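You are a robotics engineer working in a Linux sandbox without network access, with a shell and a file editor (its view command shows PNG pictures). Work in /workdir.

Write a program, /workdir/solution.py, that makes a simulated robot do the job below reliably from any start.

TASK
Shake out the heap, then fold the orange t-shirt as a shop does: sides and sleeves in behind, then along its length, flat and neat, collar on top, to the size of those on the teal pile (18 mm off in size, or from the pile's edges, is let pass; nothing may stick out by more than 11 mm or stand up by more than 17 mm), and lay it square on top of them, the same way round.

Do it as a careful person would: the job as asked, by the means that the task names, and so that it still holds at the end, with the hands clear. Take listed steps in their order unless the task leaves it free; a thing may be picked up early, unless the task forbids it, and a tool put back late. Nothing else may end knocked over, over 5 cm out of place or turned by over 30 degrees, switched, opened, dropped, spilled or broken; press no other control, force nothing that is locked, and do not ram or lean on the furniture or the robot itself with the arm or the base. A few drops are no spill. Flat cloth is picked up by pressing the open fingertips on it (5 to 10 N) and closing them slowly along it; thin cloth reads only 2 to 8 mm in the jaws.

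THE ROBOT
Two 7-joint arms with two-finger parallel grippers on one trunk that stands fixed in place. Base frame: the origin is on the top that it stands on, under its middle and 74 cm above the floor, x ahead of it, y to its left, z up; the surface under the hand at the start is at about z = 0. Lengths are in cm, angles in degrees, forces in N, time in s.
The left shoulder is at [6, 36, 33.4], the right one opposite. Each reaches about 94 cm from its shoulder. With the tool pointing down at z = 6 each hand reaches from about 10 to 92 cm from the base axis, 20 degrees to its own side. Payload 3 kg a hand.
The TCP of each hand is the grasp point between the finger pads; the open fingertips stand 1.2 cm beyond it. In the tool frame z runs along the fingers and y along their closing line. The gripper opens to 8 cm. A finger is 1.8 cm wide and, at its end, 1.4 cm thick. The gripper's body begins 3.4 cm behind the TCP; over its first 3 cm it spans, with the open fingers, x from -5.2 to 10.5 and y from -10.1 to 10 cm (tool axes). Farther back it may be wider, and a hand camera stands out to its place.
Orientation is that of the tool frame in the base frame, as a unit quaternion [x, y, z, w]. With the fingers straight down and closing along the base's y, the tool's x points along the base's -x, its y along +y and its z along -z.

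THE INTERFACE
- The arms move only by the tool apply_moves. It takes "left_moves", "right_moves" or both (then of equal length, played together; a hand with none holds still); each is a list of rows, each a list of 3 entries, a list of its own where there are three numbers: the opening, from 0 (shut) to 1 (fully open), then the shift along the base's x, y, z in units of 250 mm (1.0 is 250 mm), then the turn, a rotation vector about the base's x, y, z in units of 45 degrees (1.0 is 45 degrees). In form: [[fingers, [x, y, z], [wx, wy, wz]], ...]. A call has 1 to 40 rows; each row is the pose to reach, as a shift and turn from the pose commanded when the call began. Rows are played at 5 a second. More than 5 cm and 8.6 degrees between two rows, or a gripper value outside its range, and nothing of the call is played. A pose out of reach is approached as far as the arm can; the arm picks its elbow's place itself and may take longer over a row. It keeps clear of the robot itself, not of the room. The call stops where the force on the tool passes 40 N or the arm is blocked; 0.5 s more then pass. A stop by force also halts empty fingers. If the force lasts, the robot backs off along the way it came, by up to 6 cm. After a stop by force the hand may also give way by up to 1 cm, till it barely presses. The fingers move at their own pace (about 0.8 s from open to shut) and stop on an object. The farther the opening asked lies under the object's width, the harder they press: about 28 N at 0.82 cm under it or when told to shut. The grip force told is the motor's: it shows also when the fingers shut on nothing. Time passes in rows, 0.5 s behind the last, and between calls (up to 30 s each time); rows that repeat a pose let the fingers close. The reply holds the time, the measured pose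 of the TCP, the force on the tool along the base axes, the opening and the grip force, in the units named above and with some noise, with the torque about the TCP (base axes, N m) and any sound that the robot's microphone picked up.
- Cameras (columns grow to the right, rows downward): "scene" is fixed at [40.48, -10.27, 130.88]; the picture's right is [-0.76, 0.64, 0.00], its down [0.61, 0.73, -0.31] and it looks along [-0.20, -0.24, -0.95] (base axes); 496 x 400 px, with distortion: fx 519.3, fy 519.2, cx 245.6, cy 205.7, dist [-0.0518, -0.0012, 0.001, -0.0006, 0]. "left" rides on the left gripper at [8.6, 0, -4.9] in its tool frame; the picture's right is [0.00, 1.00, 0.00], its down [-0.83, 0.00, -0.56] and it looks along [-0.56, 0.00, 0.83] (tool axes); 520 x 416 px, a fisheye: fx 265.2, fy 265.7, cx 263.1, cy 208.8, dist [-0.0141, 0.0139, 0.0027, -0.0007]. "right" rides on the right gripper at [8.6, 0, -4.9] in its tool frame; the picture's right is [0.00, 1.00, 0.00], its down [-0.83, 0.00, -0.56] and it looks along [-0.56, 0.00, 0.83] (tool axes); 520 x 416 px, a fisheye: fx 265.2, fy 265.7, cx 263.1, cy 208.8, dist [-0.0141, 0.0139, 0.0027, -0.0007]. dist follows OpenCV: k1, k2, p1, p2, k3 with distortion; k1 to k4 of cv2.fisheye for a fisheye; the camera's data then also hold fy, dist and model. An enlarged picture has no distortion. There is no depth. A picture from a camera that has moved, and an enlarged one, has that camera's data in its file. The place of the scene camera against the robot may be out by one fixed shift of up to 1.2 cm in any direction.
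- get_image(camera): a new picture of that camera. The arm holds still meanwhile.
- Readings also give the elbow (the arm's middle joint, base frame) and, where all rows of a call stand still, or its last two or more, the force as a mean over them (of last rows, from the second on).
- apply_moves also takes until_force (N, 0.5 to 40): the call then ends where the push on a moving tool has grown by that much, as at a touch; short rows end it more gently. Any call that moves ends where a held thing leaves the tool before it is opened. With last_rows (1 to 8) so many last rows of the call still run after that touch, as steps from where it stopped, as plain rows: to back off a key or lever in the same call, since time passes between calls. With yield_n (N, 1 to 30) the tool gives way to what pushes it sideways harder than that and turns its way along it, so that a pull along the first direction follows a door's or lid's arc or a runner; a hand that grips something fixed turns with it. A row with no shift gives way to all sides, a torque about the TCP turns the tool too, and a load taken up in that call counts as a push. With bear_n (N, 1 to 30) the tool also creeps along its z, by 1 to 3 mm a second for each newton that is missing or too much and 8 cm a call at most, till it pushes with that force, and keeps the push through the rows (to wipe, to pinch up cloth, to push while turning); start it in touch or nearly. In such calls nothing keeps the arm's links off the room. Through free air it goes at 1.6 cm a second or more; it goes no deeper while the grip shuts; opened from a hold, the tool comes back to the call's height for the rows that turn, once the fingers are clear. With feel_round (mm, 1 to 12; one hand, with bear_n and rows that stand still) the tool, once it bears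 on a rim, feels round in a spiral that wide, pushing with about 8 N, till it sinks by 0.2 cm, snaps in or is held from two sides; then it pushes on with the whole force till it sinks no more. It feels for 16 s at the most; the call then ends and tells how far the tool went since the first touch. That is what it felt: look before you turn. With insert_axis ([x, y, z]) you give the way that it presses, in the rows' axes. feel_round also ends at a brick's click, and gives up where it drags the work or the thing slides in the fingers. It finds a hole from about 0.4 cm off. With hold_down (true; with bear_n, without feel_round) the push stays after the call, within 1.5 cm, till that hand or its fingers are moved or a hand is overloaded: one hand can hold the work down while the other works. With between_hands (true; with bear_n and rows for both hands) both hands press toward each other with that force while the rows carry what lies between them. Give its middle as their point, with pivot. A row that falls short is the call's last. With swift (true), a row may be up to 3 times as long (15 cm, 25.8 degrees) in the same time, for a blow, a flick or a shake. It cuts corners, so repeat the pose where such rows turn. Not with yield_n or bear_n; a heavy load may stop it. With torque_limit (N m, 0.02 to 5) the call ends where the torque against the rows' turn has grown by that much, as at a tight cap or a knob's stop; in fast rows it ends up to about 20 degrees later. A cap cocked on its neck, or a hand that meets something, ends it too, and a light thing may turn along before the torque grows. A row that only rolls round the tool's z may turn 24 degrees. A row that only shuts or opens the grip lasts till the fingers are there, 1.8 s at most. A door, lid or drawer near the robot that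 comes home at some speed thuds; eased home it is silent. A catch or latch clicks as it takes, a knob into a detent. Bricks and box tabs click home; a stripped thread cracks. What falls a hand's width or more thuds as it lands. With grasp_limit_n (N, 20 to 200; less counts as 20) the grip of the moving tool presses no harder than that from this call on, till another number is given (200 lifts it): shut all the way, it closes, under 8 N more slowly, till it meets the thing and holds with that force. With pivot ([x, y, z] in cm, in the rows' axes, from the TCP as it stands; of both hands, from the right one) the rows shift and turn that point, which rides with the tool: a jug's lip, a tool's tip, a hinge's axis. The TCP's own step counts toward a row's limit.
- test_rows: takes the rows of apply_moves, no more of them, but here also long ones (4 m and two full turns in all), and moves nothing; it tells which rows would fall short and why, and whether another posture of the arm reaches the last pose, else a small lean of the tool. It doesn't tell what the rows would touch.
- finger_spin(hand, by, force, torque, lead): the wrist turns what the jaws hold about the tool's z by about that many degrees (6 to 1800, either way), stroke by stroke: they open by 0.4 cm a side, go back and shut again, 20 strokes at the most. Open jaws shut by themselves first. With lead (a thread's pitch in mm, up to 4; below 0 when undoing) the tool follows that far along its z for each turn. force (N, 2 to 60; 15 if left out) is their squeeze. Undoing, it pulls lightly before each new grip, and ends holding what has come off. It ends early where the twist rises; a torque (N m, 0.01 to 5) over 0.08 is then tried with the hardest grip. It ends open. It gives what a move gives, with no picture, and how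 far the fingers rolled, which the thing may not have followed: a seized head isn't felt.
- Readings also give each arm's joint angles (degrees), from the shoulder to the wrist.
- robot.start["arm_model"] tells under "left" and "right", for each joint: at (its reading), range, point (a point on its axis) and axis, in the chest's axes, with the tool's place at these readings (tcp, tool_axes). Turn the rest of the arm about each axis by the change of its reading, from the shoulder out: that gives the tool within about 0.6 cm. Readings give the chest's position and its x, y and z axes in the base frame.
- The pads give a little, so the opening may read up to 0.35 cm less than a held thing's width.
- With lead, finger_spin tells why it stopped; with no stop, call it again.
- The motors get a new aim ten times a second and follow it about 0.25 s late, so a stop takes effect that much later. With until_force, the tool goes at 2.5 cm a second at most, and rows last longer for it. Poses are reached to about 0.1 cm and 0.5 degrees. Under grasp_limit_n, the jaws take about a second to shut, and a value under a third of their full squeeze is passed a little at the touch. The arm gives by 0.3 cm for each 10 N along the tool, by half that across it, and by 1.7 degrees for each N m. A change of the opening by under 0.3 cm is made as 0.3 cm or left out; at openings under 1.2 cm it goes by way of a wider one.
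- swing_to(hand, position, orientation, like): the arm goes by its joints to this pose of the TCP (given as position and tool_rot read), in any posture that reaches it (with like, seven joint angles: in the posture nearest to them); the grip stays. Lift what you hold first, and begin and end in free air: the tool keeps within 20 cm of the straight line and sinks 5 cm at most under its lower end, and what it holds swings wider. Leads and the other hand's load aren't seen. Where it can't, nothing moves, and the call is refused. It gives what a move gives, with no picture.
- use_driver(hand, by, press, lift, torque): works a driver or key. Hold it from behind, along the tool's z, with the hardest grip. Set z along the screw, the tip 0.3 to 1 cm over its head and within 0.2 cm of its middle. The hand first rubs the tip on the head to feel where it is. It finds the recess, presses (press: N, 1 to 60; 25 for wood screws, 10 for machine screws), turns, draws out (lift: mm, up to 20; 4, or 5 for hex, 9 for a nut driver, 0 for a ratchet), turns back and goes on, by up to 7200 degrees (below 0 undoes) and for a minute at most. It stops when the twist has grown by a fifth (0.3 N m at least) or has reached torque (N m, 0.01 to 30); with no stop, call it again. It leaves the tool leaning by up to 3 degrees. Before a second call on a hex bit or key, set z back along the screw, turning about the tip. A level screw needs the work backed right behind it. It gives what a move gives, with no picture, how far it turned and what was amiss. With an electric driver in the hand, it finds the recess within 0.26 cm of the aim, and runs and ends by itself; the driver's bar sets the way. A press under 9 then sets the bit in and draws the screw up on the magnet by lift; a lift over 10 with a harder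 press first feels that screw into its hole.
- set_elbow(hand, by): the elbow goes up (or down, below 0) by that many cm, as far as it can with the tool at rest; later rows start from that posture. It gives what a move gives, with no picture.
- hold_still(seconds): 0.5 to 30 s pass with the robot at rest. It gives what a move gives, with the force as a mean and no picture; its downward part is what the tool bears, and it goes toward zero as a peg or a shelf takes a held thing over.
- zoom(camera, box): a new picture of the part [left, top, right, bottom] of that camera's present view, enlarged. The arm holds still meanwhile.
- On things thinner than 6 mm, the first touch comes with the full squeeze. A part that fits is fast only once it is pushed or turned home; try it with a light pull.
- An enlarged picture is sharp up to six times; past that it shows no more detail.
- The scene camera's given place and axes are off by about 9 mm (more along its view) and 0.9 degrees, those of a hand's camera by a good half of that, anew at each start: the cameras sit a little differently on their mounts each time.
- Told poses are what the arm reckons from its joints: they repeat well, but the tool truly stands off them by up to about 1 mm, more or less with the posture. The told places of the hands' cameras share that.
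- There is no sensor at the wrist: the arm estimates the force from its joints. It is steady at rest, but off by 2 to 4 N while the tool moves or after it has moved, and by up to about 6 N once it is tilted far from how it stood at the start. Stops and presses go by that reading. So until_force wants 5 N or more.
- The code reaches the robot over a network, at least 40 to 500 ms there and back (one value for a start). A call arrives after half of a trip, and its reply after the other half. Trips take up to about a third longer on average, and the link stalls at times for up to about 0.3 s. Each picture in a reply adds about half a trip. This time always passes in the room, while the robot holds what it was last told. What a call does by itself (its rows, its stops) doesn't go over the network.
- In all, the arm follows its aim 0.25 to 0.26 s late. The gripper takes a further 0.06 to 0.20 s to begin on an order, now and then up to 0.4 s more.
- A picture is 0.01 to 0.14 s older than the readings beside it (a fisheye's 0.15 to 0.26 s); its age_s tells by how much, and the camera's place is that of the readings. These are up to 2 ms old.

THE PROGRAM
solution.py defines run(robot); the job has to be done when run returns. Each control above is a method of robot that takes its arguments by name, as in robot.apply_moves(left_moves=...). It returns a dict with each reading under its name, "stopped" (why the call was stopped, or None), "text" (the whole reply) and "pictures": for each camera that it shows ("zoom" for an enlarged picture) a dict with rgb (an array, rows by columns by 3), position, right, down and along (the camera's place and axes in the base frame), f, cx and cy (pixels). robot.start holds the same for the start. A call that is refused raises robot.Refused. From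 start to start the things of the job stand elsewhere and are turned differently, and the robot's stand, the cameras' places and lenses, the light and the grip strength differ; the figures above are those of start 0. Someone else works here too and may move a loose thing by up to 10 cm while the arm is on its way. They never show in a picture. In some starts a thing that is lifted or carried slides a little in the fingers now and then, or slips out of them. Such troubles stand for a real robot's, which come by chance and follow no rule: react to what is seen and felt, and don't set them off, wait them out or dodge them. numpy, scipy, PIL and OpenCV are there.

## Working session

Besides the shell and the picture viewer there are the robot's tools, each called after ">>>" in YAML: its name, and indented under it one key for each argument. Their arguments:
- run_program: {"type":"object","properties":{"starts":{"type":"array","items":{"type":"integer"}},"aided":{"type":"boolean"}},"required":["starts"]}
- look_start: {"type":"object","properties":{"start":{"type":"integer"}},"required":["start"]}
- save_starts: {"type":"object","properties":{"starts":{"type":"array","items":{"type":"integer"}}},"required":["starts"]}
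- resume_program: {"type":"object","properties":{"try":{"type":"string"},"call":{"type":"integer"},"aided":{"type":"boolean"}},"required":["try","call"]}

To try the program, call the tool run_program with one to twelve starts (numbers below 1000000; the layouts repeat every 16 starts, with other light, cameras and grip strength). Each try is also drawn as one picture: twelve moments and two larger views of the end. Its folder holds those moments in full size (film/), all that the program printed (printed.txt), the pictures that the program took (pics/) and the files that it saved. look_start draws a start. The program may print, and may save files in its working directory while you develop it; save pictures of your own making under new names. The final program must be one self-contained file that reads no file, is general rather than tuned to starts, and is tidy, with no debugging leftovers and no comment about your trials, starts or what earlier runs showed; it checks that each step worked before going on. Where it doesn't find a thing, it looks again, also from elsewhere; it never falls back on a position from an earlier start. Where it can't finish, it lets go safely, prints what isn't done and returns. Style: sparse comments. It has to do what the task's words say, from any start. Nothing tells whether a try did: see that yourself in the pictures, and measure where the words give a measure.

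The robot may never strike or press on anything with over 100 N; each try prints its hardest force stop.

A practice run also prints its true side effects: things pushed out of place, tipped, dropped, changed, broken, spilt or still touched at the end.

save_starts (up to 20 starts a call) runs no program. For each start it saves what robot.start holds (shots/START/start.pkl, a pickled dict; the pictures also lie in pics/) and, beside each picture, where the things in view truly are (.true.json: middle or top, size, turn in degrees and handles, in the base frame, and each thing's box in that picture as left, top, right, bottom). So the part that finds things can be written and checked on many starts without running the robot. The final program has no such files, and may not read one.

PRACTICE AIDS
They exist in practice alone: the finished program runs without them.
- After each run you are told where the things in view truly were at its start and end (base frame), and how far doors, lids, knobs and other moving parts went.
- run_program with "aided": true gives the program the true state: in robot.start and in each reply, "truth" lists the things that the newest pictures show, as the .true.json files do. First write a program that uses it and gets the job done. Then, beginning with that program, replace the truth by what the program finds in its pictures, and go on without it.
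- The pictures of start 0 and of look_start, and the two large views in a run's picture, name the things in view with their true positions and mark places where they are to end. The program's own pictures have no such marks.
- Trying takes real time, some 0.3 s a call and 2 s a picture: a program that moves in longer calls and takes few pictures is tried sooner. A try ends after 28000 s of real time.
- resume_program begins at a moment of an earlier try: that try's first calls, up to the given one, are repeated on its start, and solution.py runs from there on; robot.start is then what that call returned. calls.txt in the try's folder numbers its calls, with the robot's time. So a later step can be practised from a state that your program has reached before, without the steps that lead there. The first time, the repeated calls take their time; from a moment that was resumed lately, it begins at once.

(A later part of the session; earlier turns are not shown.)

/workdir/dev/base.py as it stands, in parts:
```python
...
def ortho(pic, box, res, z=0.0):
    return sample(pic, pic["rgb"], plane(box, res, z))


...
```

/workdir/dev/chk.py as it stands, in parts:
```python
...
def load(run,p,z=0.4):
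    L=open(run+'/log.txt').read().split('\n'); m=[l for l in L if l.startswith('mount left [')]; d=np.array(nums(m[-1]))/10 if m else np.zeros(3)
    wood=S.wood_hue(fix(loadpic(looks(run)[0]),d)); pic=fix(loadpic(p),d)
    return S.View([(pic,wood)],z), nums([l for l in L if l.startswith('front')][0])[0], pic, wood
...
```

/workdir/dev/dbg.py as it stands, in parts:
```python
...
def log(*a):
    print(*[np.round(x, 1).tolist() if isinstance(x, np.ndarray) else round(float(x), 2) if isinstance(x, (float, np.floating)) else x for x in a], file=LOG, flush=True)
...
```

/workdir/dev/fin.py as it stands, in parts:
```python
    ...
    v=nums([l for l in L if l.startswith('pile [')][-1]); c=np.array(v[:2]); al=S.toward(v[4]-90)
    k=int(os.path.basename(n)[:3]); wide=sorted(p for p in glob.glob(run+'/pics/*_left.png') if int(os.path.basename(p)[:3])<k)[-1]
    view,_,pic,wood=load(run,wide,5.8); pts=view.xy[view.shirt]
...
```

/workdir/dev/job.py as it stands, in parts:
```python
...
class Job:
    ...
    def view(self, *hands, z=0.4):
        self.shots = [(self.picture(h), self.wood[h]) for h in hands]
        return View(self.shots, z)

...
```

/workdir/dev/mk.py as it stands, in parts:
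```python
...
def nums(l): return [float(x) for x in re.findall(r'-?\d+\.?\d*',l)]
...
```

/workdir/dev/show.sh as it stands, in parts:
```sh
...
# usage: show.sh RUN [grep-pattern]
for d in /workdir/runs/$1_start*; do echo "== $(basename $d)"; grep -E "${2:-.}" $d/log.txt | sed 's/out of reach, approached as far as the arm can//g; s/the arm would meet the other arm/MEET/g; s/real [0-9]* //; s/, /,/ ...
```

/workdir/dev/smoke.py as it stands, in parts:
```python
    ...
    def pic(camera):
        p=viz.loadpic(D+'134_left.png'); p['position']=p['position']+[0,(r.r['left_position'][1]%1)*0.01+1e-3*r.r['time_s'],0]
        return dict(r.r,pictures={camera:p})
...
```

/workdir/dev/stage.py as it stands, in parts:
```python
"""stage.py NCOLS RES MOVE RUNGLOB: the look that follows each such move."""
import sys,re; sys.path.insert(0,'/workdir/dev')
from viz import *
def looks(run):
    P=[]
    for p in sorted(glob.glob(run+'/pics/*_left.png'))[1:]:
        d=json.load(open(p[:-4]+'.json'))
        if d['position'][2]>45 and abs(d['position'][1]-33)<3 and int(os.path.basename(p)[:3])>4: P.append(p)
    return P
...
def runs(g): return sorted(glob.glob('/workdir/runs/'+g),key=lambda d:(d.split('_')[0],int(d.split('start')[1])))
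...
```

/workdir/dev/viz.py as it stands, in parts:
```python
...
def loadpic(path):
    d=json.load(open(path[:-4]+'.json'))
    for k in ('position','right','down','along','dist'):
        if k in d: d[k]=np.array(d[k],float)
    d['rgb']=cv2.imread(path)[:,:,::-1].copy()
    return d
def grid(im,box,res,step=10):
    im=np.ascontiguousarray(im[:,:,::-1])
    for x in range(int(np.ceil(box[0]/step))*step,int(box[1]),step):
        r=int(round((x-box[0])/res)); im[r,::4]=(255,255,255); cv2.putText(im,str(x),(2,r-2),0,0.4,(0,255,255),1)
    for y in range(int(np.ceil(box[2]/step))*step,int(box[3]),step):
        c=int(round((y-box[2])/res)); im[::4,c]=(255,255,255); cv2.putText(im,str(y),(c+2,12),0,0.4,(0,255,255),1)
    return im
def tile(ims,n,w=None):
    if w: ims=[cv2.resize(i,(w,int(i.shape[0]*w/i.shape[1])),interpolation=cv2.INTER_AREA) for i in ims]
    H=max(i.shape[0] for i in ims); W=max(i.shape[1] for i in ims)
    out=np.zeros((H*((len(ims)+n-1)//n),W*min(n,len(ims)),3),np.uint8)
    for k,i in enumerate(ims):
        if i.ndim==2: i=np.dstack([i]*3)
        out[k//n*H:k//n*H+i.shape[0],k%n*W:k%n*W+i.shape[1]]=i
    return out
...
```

View /workdir/pics/a.png

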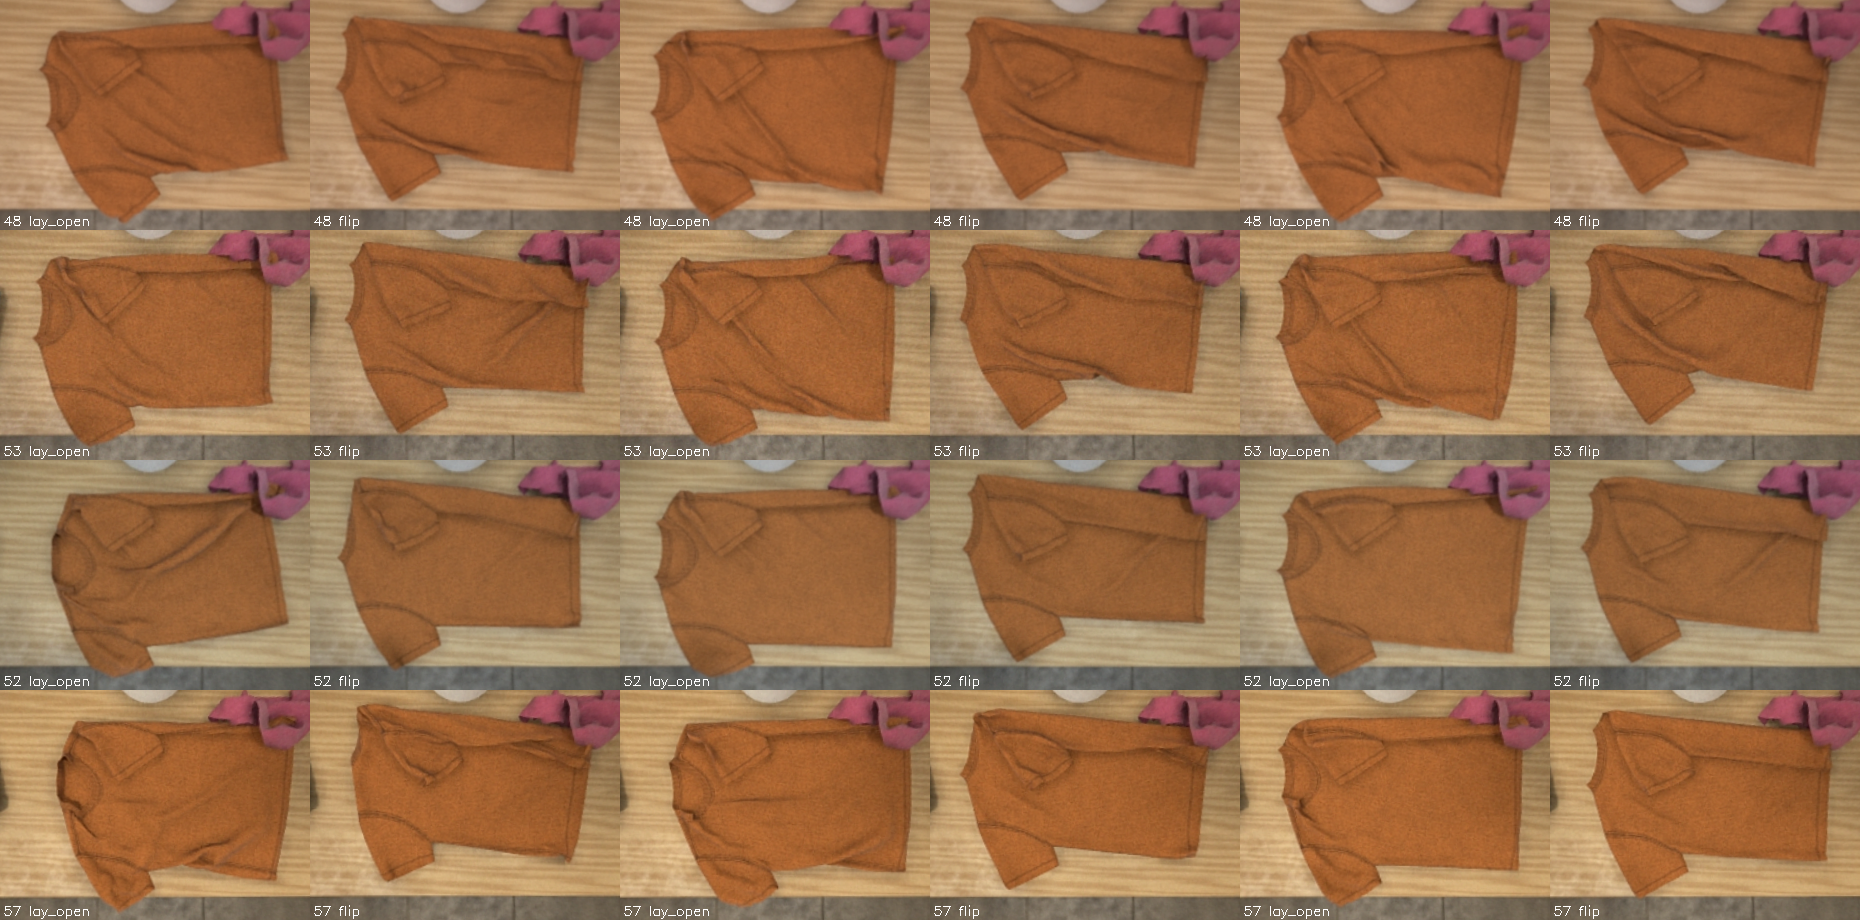

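```bash
cd /workdir/dev; grep -A40 bundle ../runs/045_start53/log.txt | grep -vE "truth|joints" | sed 's/real [0-9]* //; s/, /,/g' | cut -c1-150; echo; grep -h -A12 "^side left" ../runs/045_start*/log.txt | grep -E "^up" | awk '{print $10, $18}' | tr '\n' ';'; echo; for s in 45 50 51; do grep -A60 -E "RESULT|REDO" ../runs/045_start$s/log.txt | grep -vE "joints|swing|posture|shaken|laid" | sed 's/real [0-9]* //; s/, /,/g; s/np.float64//g' | cut -c1-150 | head -42; done;  python - <<'EOF'
import sys; sys.path.insert(0,'/workdir/dev')
from stage import *
ims=[]; B=(9,57,0,68); res=0.2
for s,n in ((45,1),(50,1),(51,4)):
    run=f'/workdir/runs/045_start{s}'
    for p in looks(run)[-n:]:
        im=ortho(loadpic(p),B,res,0.5); im=np.clip(im*(105/max(40,np.median(im[im>8]))*1.05),0,255).astype(np.uint8); im=grid(im,B,res)
        cv2.putText(im,f'{s}',(3,im.shape[0]-5),0,0.45,(255,255,255),1); ims.append(im)
cv2.imwrite('/workdir/pics/a.png',tile(ims,3))
EOF
```

```text
bundle 21.97 20.24 21.64 93.3 [40.0,8.0] usual [0.2,10.4,21.1,10.4] most [0.6,11.0,21.7,11.0]
side left 0.01 -0.14 17
down sim 469.5 L [47.8,25.0,1.9] 3.8 [0.3,-0.8,3.1] R [34.0,-4.1,28.0] 4.03 [-0.1,-0.3,-2.3] 
edge sim 471.8 L [46.7,24.9,2.0] 0.53 [-0.2,-0.4,3.7] R [34.0,-4.1,28.0] 4.03 [-0.2,-0.3,-2.4] 
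up sim 473.1 L [46.7,24.9,4.0] 0.49 [-0.5,-0.7,1.4] R [34.0,-4.1,28.0] 4.03 [0.0,-0.2,-2.5] 
side left -0.03 -0.13 17
down sim 479.5 L [47.4,25.0,1.9] 4.6 [-0.4,-0.9,2.8] R [34.0,-4.1,28.0] 4.03 [0.0,0.1,-2.5] 
edge sim 481.8 L [46.1,24.9,2.0] 0.49 [0.8,0.1,3.1] R [34.0,-4.1,28.0] 4.03 [0.0,0.2,-2.6] 
up sim 483.1 L [46.0,24.9,3.9] 0.49 [0.3,-1.3,1.3] R [34.0,-4.1,28.0] 4.03 [-0.1,0.2,-2.4] 
side left -0.03 -0.03 17
down sim 489.5 L [47.2,25.0,1.9] 5.17 [0.9,-0.5,3.1] R [34.0,-4.1,28.0] 4.03 [-0.1,0.2,-2.7] 
edge sim 491.9 L [45.5,24.9,2.0] 0.49 [1.9,-0.1,3.8] R [34.0,-4.1,28.0] 4.03 [0.0,0.2,-2.7] 
up sim 493.2 L [45.5,24.9,4.0] 0.49 [-0.6,-0.5,0.1] R [34.0,-4.1,28.0] 4.03 [-0.1,0.1,-2.6] 
put down sim 495.5 L [47.4,25.0,4.9] 3.19 [-0.7,-0.8,0.1] R [34.0,-4.1,28.0] 4.03 [0.0,0.1,-2.7] 
RESULT ['the fingers would not take both halves']

0.53 4.03;0.53 0.82;0.66 3.98;0.66 0.55;0.68 4.05;0.67 0.68;0.46 3.97;0.68 3.97;0.68 0.59;0.59 4.0;0.59 0.78;0.53 4.03;0.5 0.75;0.68 3.95;0.68 0.57;0.52 4.02;0.5 0.64;0.49 4.03;0.49 4.03;0.49 4.03;0.51 4.02;0.51 0.66;0.62 4.03;0.62 0.65;
RESULT []
   truth [[22.3,-13.8,5.1],[25.2,-9.8,4.8],[34.9,-8.5,5.1],[36.9,-16.5,5.4],[24.1,-10.9,4.9]] open 0.24 top 8.7
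   truth [[22.3,-13.8,5.1],[25.2,-9.8,4.8],[34.9,-8.5,5.1],[36.9,-16.5,5.4],[24.1,-10.9,4.9]] open 0.24 top 8.7
   truth [[22.3,-13.8,5.1],[25.2,-9.8,4.8],[34.9,-8.5,5.1],[36.9,-16.5,5.4],[24.1,-10.9,4.9]] open 0.24 top 8.7
spread from right [27.8,-5.4] ((68.19858551025388),(0.0)) 5.7
pinch 0.50 7 sim 271.8 L [42.0,51.9,45.0] 8.0 [-0.1,0.0,1.3] R [27.8,-5.4,6.3] 0.31 [0.8,-0.1,7.2] 
lifted sim 272.9 L [42.1,51.9,45.0] 8.0 [-0.8,0.3,1.6] R [27.8,-5.5,11.2] 0.31 [-0.3,0.0,-0.8] 
   truth [[43.4,18.1,14.5],[43.1,22.5,18.7],[43.1,22.4,43.8],[32.6,20.1,33.6],[36.0,19.5,59.9]] open 0.1 top 66.9
length 51.0
   truth [[45.1,31.6,1.2],[43.0,29.4,1.5],[42.0,9.9,5.3],[31.0,10.9,0.9],[35.8,5.2,21.7]] open 0.25 top 28.0
tail [31.1,30.3] [32.2,28.9]
pinch 0.55 7 sim 298.4 L [32.2,29.1,1.7] 0.35 [-0.6,0.2,7.9] R [38.0,6.0,27.0] 0.27 [1.2,0.2,-0.4] 
span 41.0
taut 49.0 [-0.1,0.1,0.7,2.1]
   truth [[34.3,51.4,0.2],[32.6,49.2,0.5],[31.5,22.8,1.5],[41.4,24.8,0.7],[18.3,11.5,0.2]] open 0.61 top 4.3
RESULT []
   truth [[18.6,-10.4,5.0],[18.3,-5.5,5.6],[34.2,-7.3,4.6],[27.0,-2.6,5.7],[20.5,-7.0,6.8]] open 0.24 top 8.4
   truth [[18.6,-10.4,5.0],[18.3,-5.5,5.6],[34.2,-7.3,4.6],[27.0,-2.6,5.7],[20.5,-7.0,6.8]] open 0.24 top 8.4
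   truth [[18.6,-10.4,5.0],[18.3,-5.5,5.6],[34.2,-7.3,4.6],[27.0,-2.6,5.7],[20.5,-7.0,6.8]] open 0.24 top 8.4
spread from right [19.2,0.0] ((94.18491935729979),(0.0)) 5.7
pinch 0.50 7 sim 332.6 L [42.0,52.0,45.0] 7.95 [0.1,2.0,0.0] R [19.3,0.0,6.4] 0.4 [-1.2,-0.6,6.0] 
lifted sim 334.0 L [42.0,52.0,45.0] 7.95 [0.1,2.4,-0.2] R [19.2,-0.0,11.2] 0.4 [-0.7,-0.1,0.1] 
   truth [[41.6,19.7,12.9],[38.5,24.2,19.2],[36.3,26.5,47.4],[33.7,17.2,31.2],[36.0,17.1,59.1]] open 0.08 top 65.9
length 52.6
   truth [[43.3,32.2,0.2],[38.8,28.7,2.1],[36.0,11.1,9.2],[33.0,9.9,0.1],[35.8,2.2,22.3]] open 0.22 top 28.5
tail [35.2,31.8] [36.2,30.2]
pinch 0.55 7 sim 362.4 L [36.1,30.3,1.7] 0.33 [-0.4,0.9,7.4] R [38.0,6.0,28.6] 0.38 [-1.5,-2.1,0.0] 
span 42.6
taut 50.6 [0.3,0.9,0.9,1.9]
   truth [[31.3,55.2,0.2],[38.0,47.0,0.4],[31.6,19.8,2.3],[44.1,26.6,0.5],[20.4,11.6,0.2]] open 0.6 top 3.8
REDO ['it is not square on the pile']
   truth [[24.1,-19.7,4.9],[24.9,-10.0,5.5],[35.3,-12.2,6.2],[33.0,-14.1,6.8],[25.9,-16.1,7.0]] open 0.24 top 8.9
   truth [[24.1,-19.7,4.9],[24.9,-10.0,5.5],[35.3,-12.2,6.2],[33.0,-14.1,6.8],[25.9,-16.1,7.0]] open 0.24 top 8.9
   truth [[24.1,-19.7,4.9],[24.9,-10.0,5.5],[35.3,-12.2,6.2],[33.0,-14.1,6.8],[25.9,-16.1,7.0]] open 0.24 top 8.9
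MOVE spread 293.5
spread from right [26.4,-8.0] ((89.99999999999999),(0.0)) 5.7
pinch 0.50 7 sim 302.8 L [42.0,52.0,45.0] 7.94 [0.5,0.9,-1.2] R [26.4,-8.0,6.3] 0.34 [0.3,0.3,6.8] 
lifted sim 304.3 L [42.0,52.0,44.9] 7.94 [0.1,0.8,-1.1] R [26.4,-8.0,11.1] 0.34 [0.2,0.7,-1.1] 
   truth [[33.5,26.7,39.9],[37.4,20.5,63.4],[40.7,20.8,53.2],[35.9,15.7,43.1],[34.6,21.4,59.0]] open 0.12 top 66.1
length 28.4
   truth [[41.0,31.5,0.9],[37.0,5.4,10.1],[39.1,12.5,2.7],[33.6,21.5,3.4],[32.7,6.6,7.1]] open 0.23 top 12.3
tail [39.0,31.8] [39.0,30.0]
pinch 0.55 7 sim 329.6 L [39.0,30.0,1.6] 0.38 [-1.7,1.5,6.7] R [38.0,6.0,12.1] 0.3 [0.9,0.8,-0.5] 
span 32.0
taut 34.0 [1.8]
   truth [[27.4,39.1,1.4],[15.9,10.8,0.2],[24.7,16.7,1.6],[47.2,18.0,0.7],[21.3,8.0,0.2]] open 0.4 top 6.8
lie [39.9,32.0,72.5,1.0,-0.0,-132.7,3.0] miss 0.34
MOVE spread 358.8
spread from right [16.4,9.0] ((203.65608245679564),(10.0)) 0.4
pinch 0.50 7 sim 370.0 L [42.0,52.0,45.0] 7.98 [0.1,-0.4,-1.3] R [16.6,9.1,1.4] 0.38 [1.0,1.0,7.1] 
lifted sim 371.2 L [42.0,52.0,45.0] 7.98 [0.1,-0.4,-1.3] R [16.6,9.0,6.1] 0.38 [0.0,0.6,-2.0] 
   truth [[37.9,20.2,15.9],[42.9,14.6,21.5],[44.3,21.6,48.0],[35.3,20.4,32.7],[38.6,23.1,60.4]] open 0.09 top 66.6
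length 49.4
   truth [[37.7,31.1,0.3],[42.4,18.5,0.2],[43.6,7.1,7.9],[31.0,17.2,1.3],[38.0,8.2,20.9]] open 0.19 top 25.9
tail [36.1,30.9] [36.2,29.1]
pinch 0.55 7 sim 397.9 L [36.2,29.3,1.5] 0.65 [-0.7,-0.8,7.2] R [38.0,6.0,25.4] 0.38 [-0.1,2.3,-0.5] 
span 39.4
taut 45.4 [0.2,0.9,1.6]
   truth [[21.6,57.2,0.1],[44.1,39.2,0.2],[33.7,5.8,1.5],[38.8,25.2,0.7],[16.2,13.3,0.1]] open 0.53 top 4.9
lie [14.3,30.1,112.8,1.0,-0.0,-6.4,2.5] miss 0.09
two hands [-14.0,5.8] [-16.0,46.8] (array([33.2,19.2]),((21.40570713825491),(0.0))) (array([20.6,57. ]),((91.40570713825497),(26.0)))
MOVE lay_open 425.3
pinch 0.46 7 sim 438.4 L [20.4,56.9,1.5] 0.49 [-3.1,-2.6,8.7] R [33.2,19.4,1.6] 0.27 [-0.8,0.8,7.3] 
lifted sim 439.6 L [20.5,56.8,6.2] 0.46 [0.3,-0.5,0.3] R [33.2,19.3,6.1] 0.27 [0.3,0.8,-0.8] 
span 36.47
taut 42.47 [0.2,0.6,2.2]
   truth [[17.7,60.3,0.1],[35.7,35.6,0.2],[31.1,18.4,2.6],[25.9,22.7,1.5],[36.2,17.0,1.7]] open 0.37 top 3.6
far half [14.3,27.8,91.8,1.0,0.0] miss 0.3
lie [34.2,35.1,106.5,1.0,-0.0,-163.6,-0.0] miss 0.37
MOVE spread 464.0
spread from right [39.6,16.3] ((-18.22370964736099),(10.0)) 0.4
pinch 0.50 7 sim 474.6 L [42.0,52.0,45.0] 8.02 [1.0,-1.7,-0.8] R [39.6,16.5,1.4] 0.46 [0.8,2.3,6.4] 
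```

View /workdir/pics/a.png

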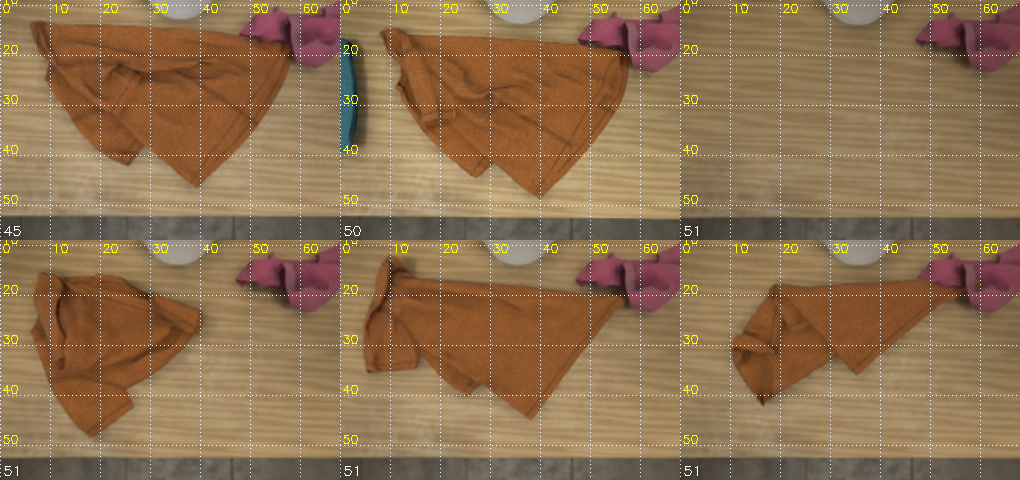

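```bash
cd /workdir/dev; cat > tails.py <<'EOF'
import sys; sys.path.insert(0,'/workdir/dev')
from chk import *
ims=[]; B=(22,54,8,44); res=0.2
for g in sys.argv[1:]:
  for run in runs(g):
    L=open(run+'/log.txt').read().split('\n')
    idx=[i for i,l in enumerate(L) if l.startswith('tail')]
    hands=[[l for l in L[:i] if l.startswith('spread from')][-1].split()[2] for i in idx]
    P=[p for p in sorted(glob.glob(run+'/pics/*_left.png')) if (lambda d:abs(d['position'][2]-26.9)<1 and abs(d['position'][1]-48.6)<2 and abs(d['position'][0]-38)<2)(json.load(open(p[:-4]+'.json')))]
    for k,(i,p) in enumerate(zip([i for i,h in zip(idx,hands) if h=='right'],P)):
        if 'truth' not in L[i-1]: continue
        T=np.array(nums(L[i-1])[:15]).reshape(5,3); view,_,pic,_=load(run,p); pts=view.xy[view.shirt]
        im=ortho(pic,B,res,0.5); im=np.clip(im*(105/max(40,np.median(im[im>8]))*1.05),0,255).astype(np.uint8); im=np.ascontiguousarray(im[...,::-1])
        px=lambda q:(int((q[1]-B[2])/res),int((q[0]-B[0])/res))
        for q,c in zip(T,((0,255,0),(0,255,0),(255,0,0),(255,0,0),(255,255,255))):
            if q[2]<4: cv2.circle(im,px(q),3,c,-1)
        out=[]
        for b,c in ((0,(0,255,255)),(-0.35,(0,0,255))):
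            sc=pts@[b,1]; tip=pts[sc>sc.max()-0.7].mean(0); cv2.circle(im,px(tip),6 if b else 8,c,1); out.append(np.linalg.norm(T[:2,:2]-tip,axis=1).min())
        cv2.putText(im,run.split('/')[-1].replace('_start',':')+' %d'%k,(3,12),0,0.4,(255,255,255),1); ims.append(im)
        print(run[-11:],k,np.round(out,1),end=' | ')
cv2.imwrite('/workdir/pics/a.png',tile(ims,10))
EOF
python tails.py '036_*' '042_*' '043_*' '045_*'
```

```text
/036_start0 0 [1.  2.1] | /036_start1 0 [3.5 0.7] | /036_start1 1 [0.7 1.2] | /036_start1 2 [2.2 2.3] | /036_start3 0 [9.3 3.9] | /036_start3 1 [0.8 2. ] | /036_start4 0 [0.6 0.6] | /036_start5 0 [0.6 1. ] | /036_start6 0 [0.1 1.2] | /036_start8 0 [2.3 4.1] | /036_start9 0 [0.4 1. ] | 036_start10 0 [1.1 0.7] | 036_start12 0 [0.9 1.4] | 036_start13 0 [0.4 1.1] | 036_start15 0 [0.3 0.5] | 043_start32 0 [0.8 1.6] | 043_start33 0 [0.3 1.5] | 043_start34 0 [0.4 1.3] | 043_start35 0 [1.  0.6] | 043_start36 0 [1.7 1.1] | 043_start37 0 [1.2 0.4] | 043_start38 0 [1.8 0.9] | 043_start39 0 [0.6 4.2] | 043_start40 0 [0.2 1.1] | 043_start41 0 [0.8 0.5] | 043_start42 0 [1.1 0.3] | 043_start47 0 [0.8 0.3] | 045_start43 0 [7.5 4.9] | 045_start43 1 [21.6 21.3] | 045_start43 2 [16. 16.] | 045_start44 0 [1.5 2.6] | 045_start45 0 [1.1 0.4] | 045_start45 1 [ 1.2 11.9] | 045_start46 0 [0.1 1.1] | 045_start48 0 [0.5 1.6] | 045_start49 0 [0.8 1.1] | 045_start50 0 [0.3 1.5] | 045_start50 1 [3.6 4.7] | 045_start51 0 [1.3 2.5] | 045_start51 1 [1.8 2. ] | 045_start51 2 [1.4 1.6] | 045_start51 3 [1.3 1.5] | 045_start52 0 [0.7 1.3] | 045_start53 0 [0.3 0.3] | 045_start54 0 [8.5 1.3] | 045_start57 0 [0.6 1.3] | 
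```

View /workdir/pics/a.png

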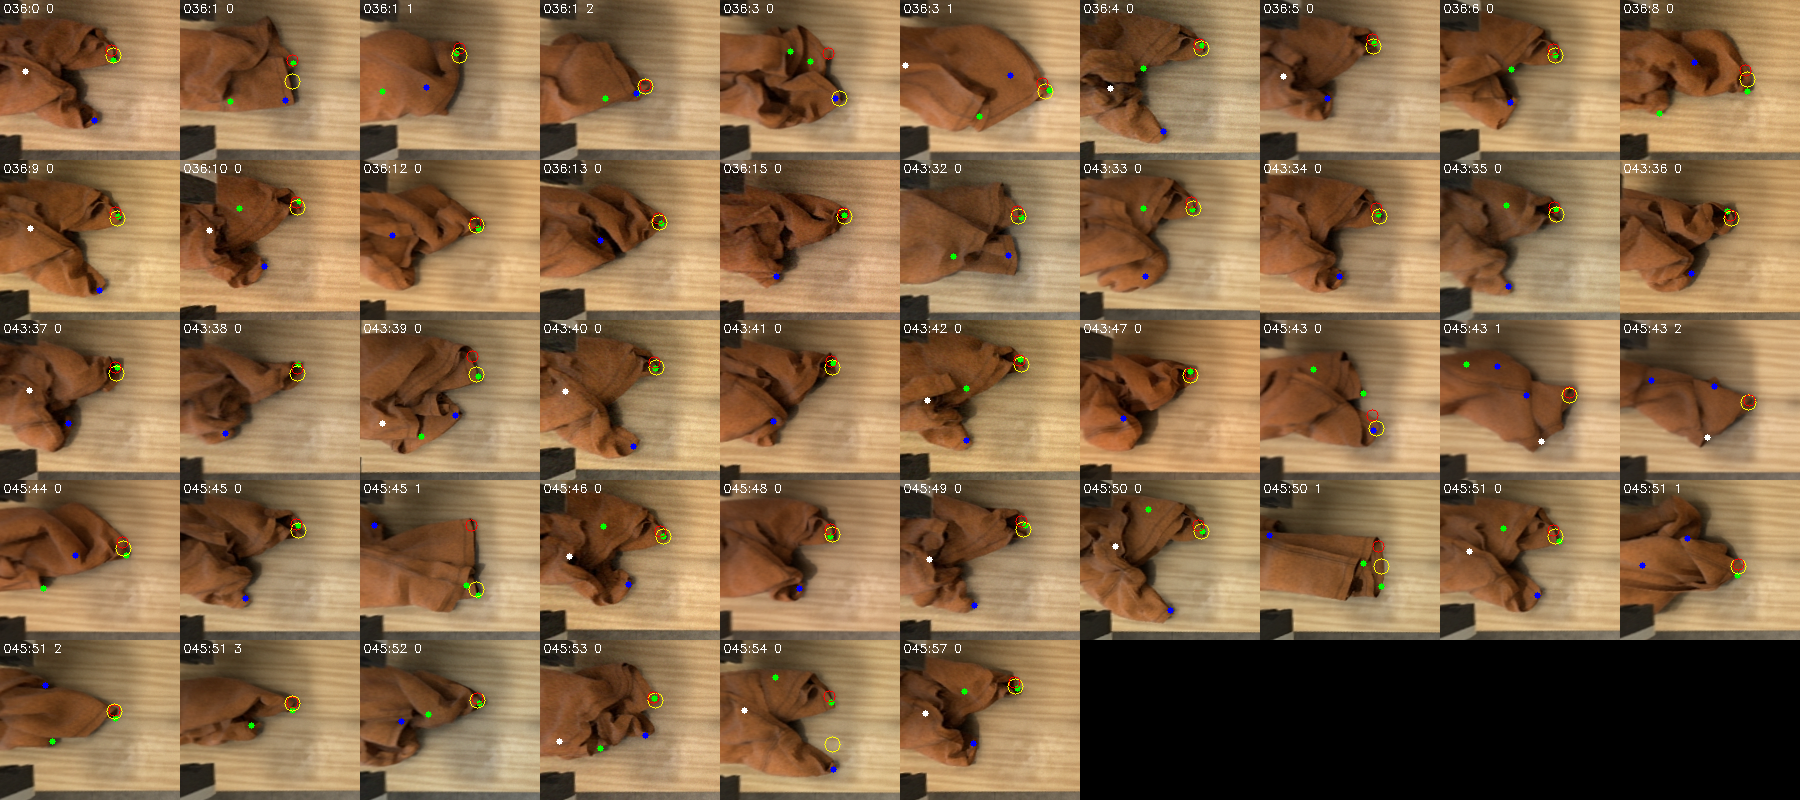

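```bash
cd /workdir/dev; for d in ../runs/045_start* ../runs/043_start*; do echo -n "$(basename $d) "; grep -m1 "^folded" $d/log.txt | sed 's/, /,/g' | awk '{printf "%s %s  %s %s", $8,$9, $12,$13}'; echo -n "   sides "; grep -A12 "^side left" $d/log.txt | grep -E "^up" | sed 's/, /,/g' | awk '{printf "%s/%s ", $8, $12}'; echo; done; python - <<'EOF'
import sys; sys.path.insert(0,'/workdir/dev')
from stage import *
ims=[]
for s in (44,46,45,50,51,54):
    run=f'/workdir/runs/045_start{s}'
    R=[p for p in sorted(glob.glob(run+'/pics/*_right.png')) if 12<json.load(open(p[:-4]+'.json'))['position'][2]<30 and int(os.path.basename(p)[:3])>20][:2]
    for p in R:
        k=int(os.path.basename(p)[:3])
        for q in (p, run+'/pics/%03d_left.png'%(k-1)):
            im=cv2.imread(q)[120:416,60:460]; im=np.clip(im*(110/np.median(im)),0,255).astype(np.uint8).copy(); cv2.putText(im,f'{s} '+os.path.basename(q),(3,14),0,0.5,(255,255,255),1); ims.append(im)
cv2.imwrite('/workdir/pics/a.png',tile(ims,4,340))
EOF
```

```text
045_start43    sides 
045_start44 0.39 [0.6,0.5,2.1]  0.23 [0.1,0.9,2.3]   sides 0.53/4.03 0.53/0.82 
045_start45 0.39 [-1.5,-2.1,4.4]  0.27 [0.1,-0.3,0.8]   sides 0.66/3.98 0.66/0.55 
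045_start46 0.31 [0.0,-2.0,0.6]  0.25 [0.1,-0.8,0.9]   sides 0.68/4.05 0.67/0.68 
045_start48 0.36 [-0.3,-0.6,1.5]  0.29 [0.6,-0.2,-0.4]   sides 0.46/3.97 0.68/3.97 0.68/0.59 
045_start49 0.37 [-0.9,-2.1,2.9]  0.41 [1.1,0.0,1.1]   sides 0.59/4.0 0.59/0.78 
045_start50 0.17 [0.3,0.4,0.8]  0.42 [-0.2,-1.9,-1.0]   sides 0.53/4.03 0.5/0.75 
045_start51 0.34 [-0.6,-0.8,0.9]  0.38 [0.1,-0.7,1.1]   sides 0.68/3.95 0.68/0.57 
045_start52 0.44 [-0.5,-0.6,1.6]  0.32 [0.2,-1.2,0.9]   sides 0.52/4.02 0.5/0.64 
045_start53 0.38 [0.8,-1.3,2.4]  0.42 [0.0,-1.1,-0.5]   sides 0.49/4.03 0.49/4.03 0.49/4.03 
045_start54 0.39 [0.6,-2.6,1.0]  0.33 [1.2,-1.9,1.4]   sides 0.51/4.02 0.51/0.66 
045_start57 0.4 [-1.0,-3.1,1.7]  0.15 [-2.7,0.8,0.8]   sides 0.62/4.03 0.62/0.65 
043_start32 0.34 [-2.0,-0.8,0.6]  0.19 [0.9,0.3,0.6]   sides 0.61/3.99 0.61/0.72 
043_start33 0.3 [-1.2,0.7,3.1]  0.35 [0.7,-1.2,1.1]   sides 0.54/4.05 0.54/0.68 
043_start34 0.43 [-2.4,-1.6,-1.2]  0.32 [-0.9,-0.3,1.8]   sides 0.47/4.03 0.72/4.03 0.72/0.76 
043_start35 0.49 [-0.8,-1.2,1.1]  0.36 [1.3,-1.6,1.3]   sides 0.46/3.96 0.76/3.96 0.73/0.86 
043_start36 0.52 [-1.6,2.3,1.3]  0.48 [-0.4,-0.3,2.8]   sides 0.64/3.98 0.62/0.52 
043_start37    sides 
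043_start38 0.43 [0.2,-0.1,0.0]  0.47 [0.0,-0.5,1.4]   sides 0.62/3.94 0.62/0.55 
043_start39    sides 
043_start40 0.3 [-0.4,0.5,2.7]  0.33 [-0.4,-0.3,1.3]   sides 0.66/4.03 0.66/0.46 
043_start41 0.4 [-0.2,-0.5,2.8]  0.36 [0.1,1.1,0.4]   sides 0.68/3.96 0.68/0.72 
043_start42 0.3 [-1.1,-1.0,2.0]  0.3 [1.1,-1.1,2.9]   sides 0.46/3.99 0.65/3.99 0.65/0.61 
043_start47 0.33 [-0.1,0.1,1.8]  0.56 [0.6,-0.7,0.9]   sides 0.75/3.96 0.74/0.54 
```

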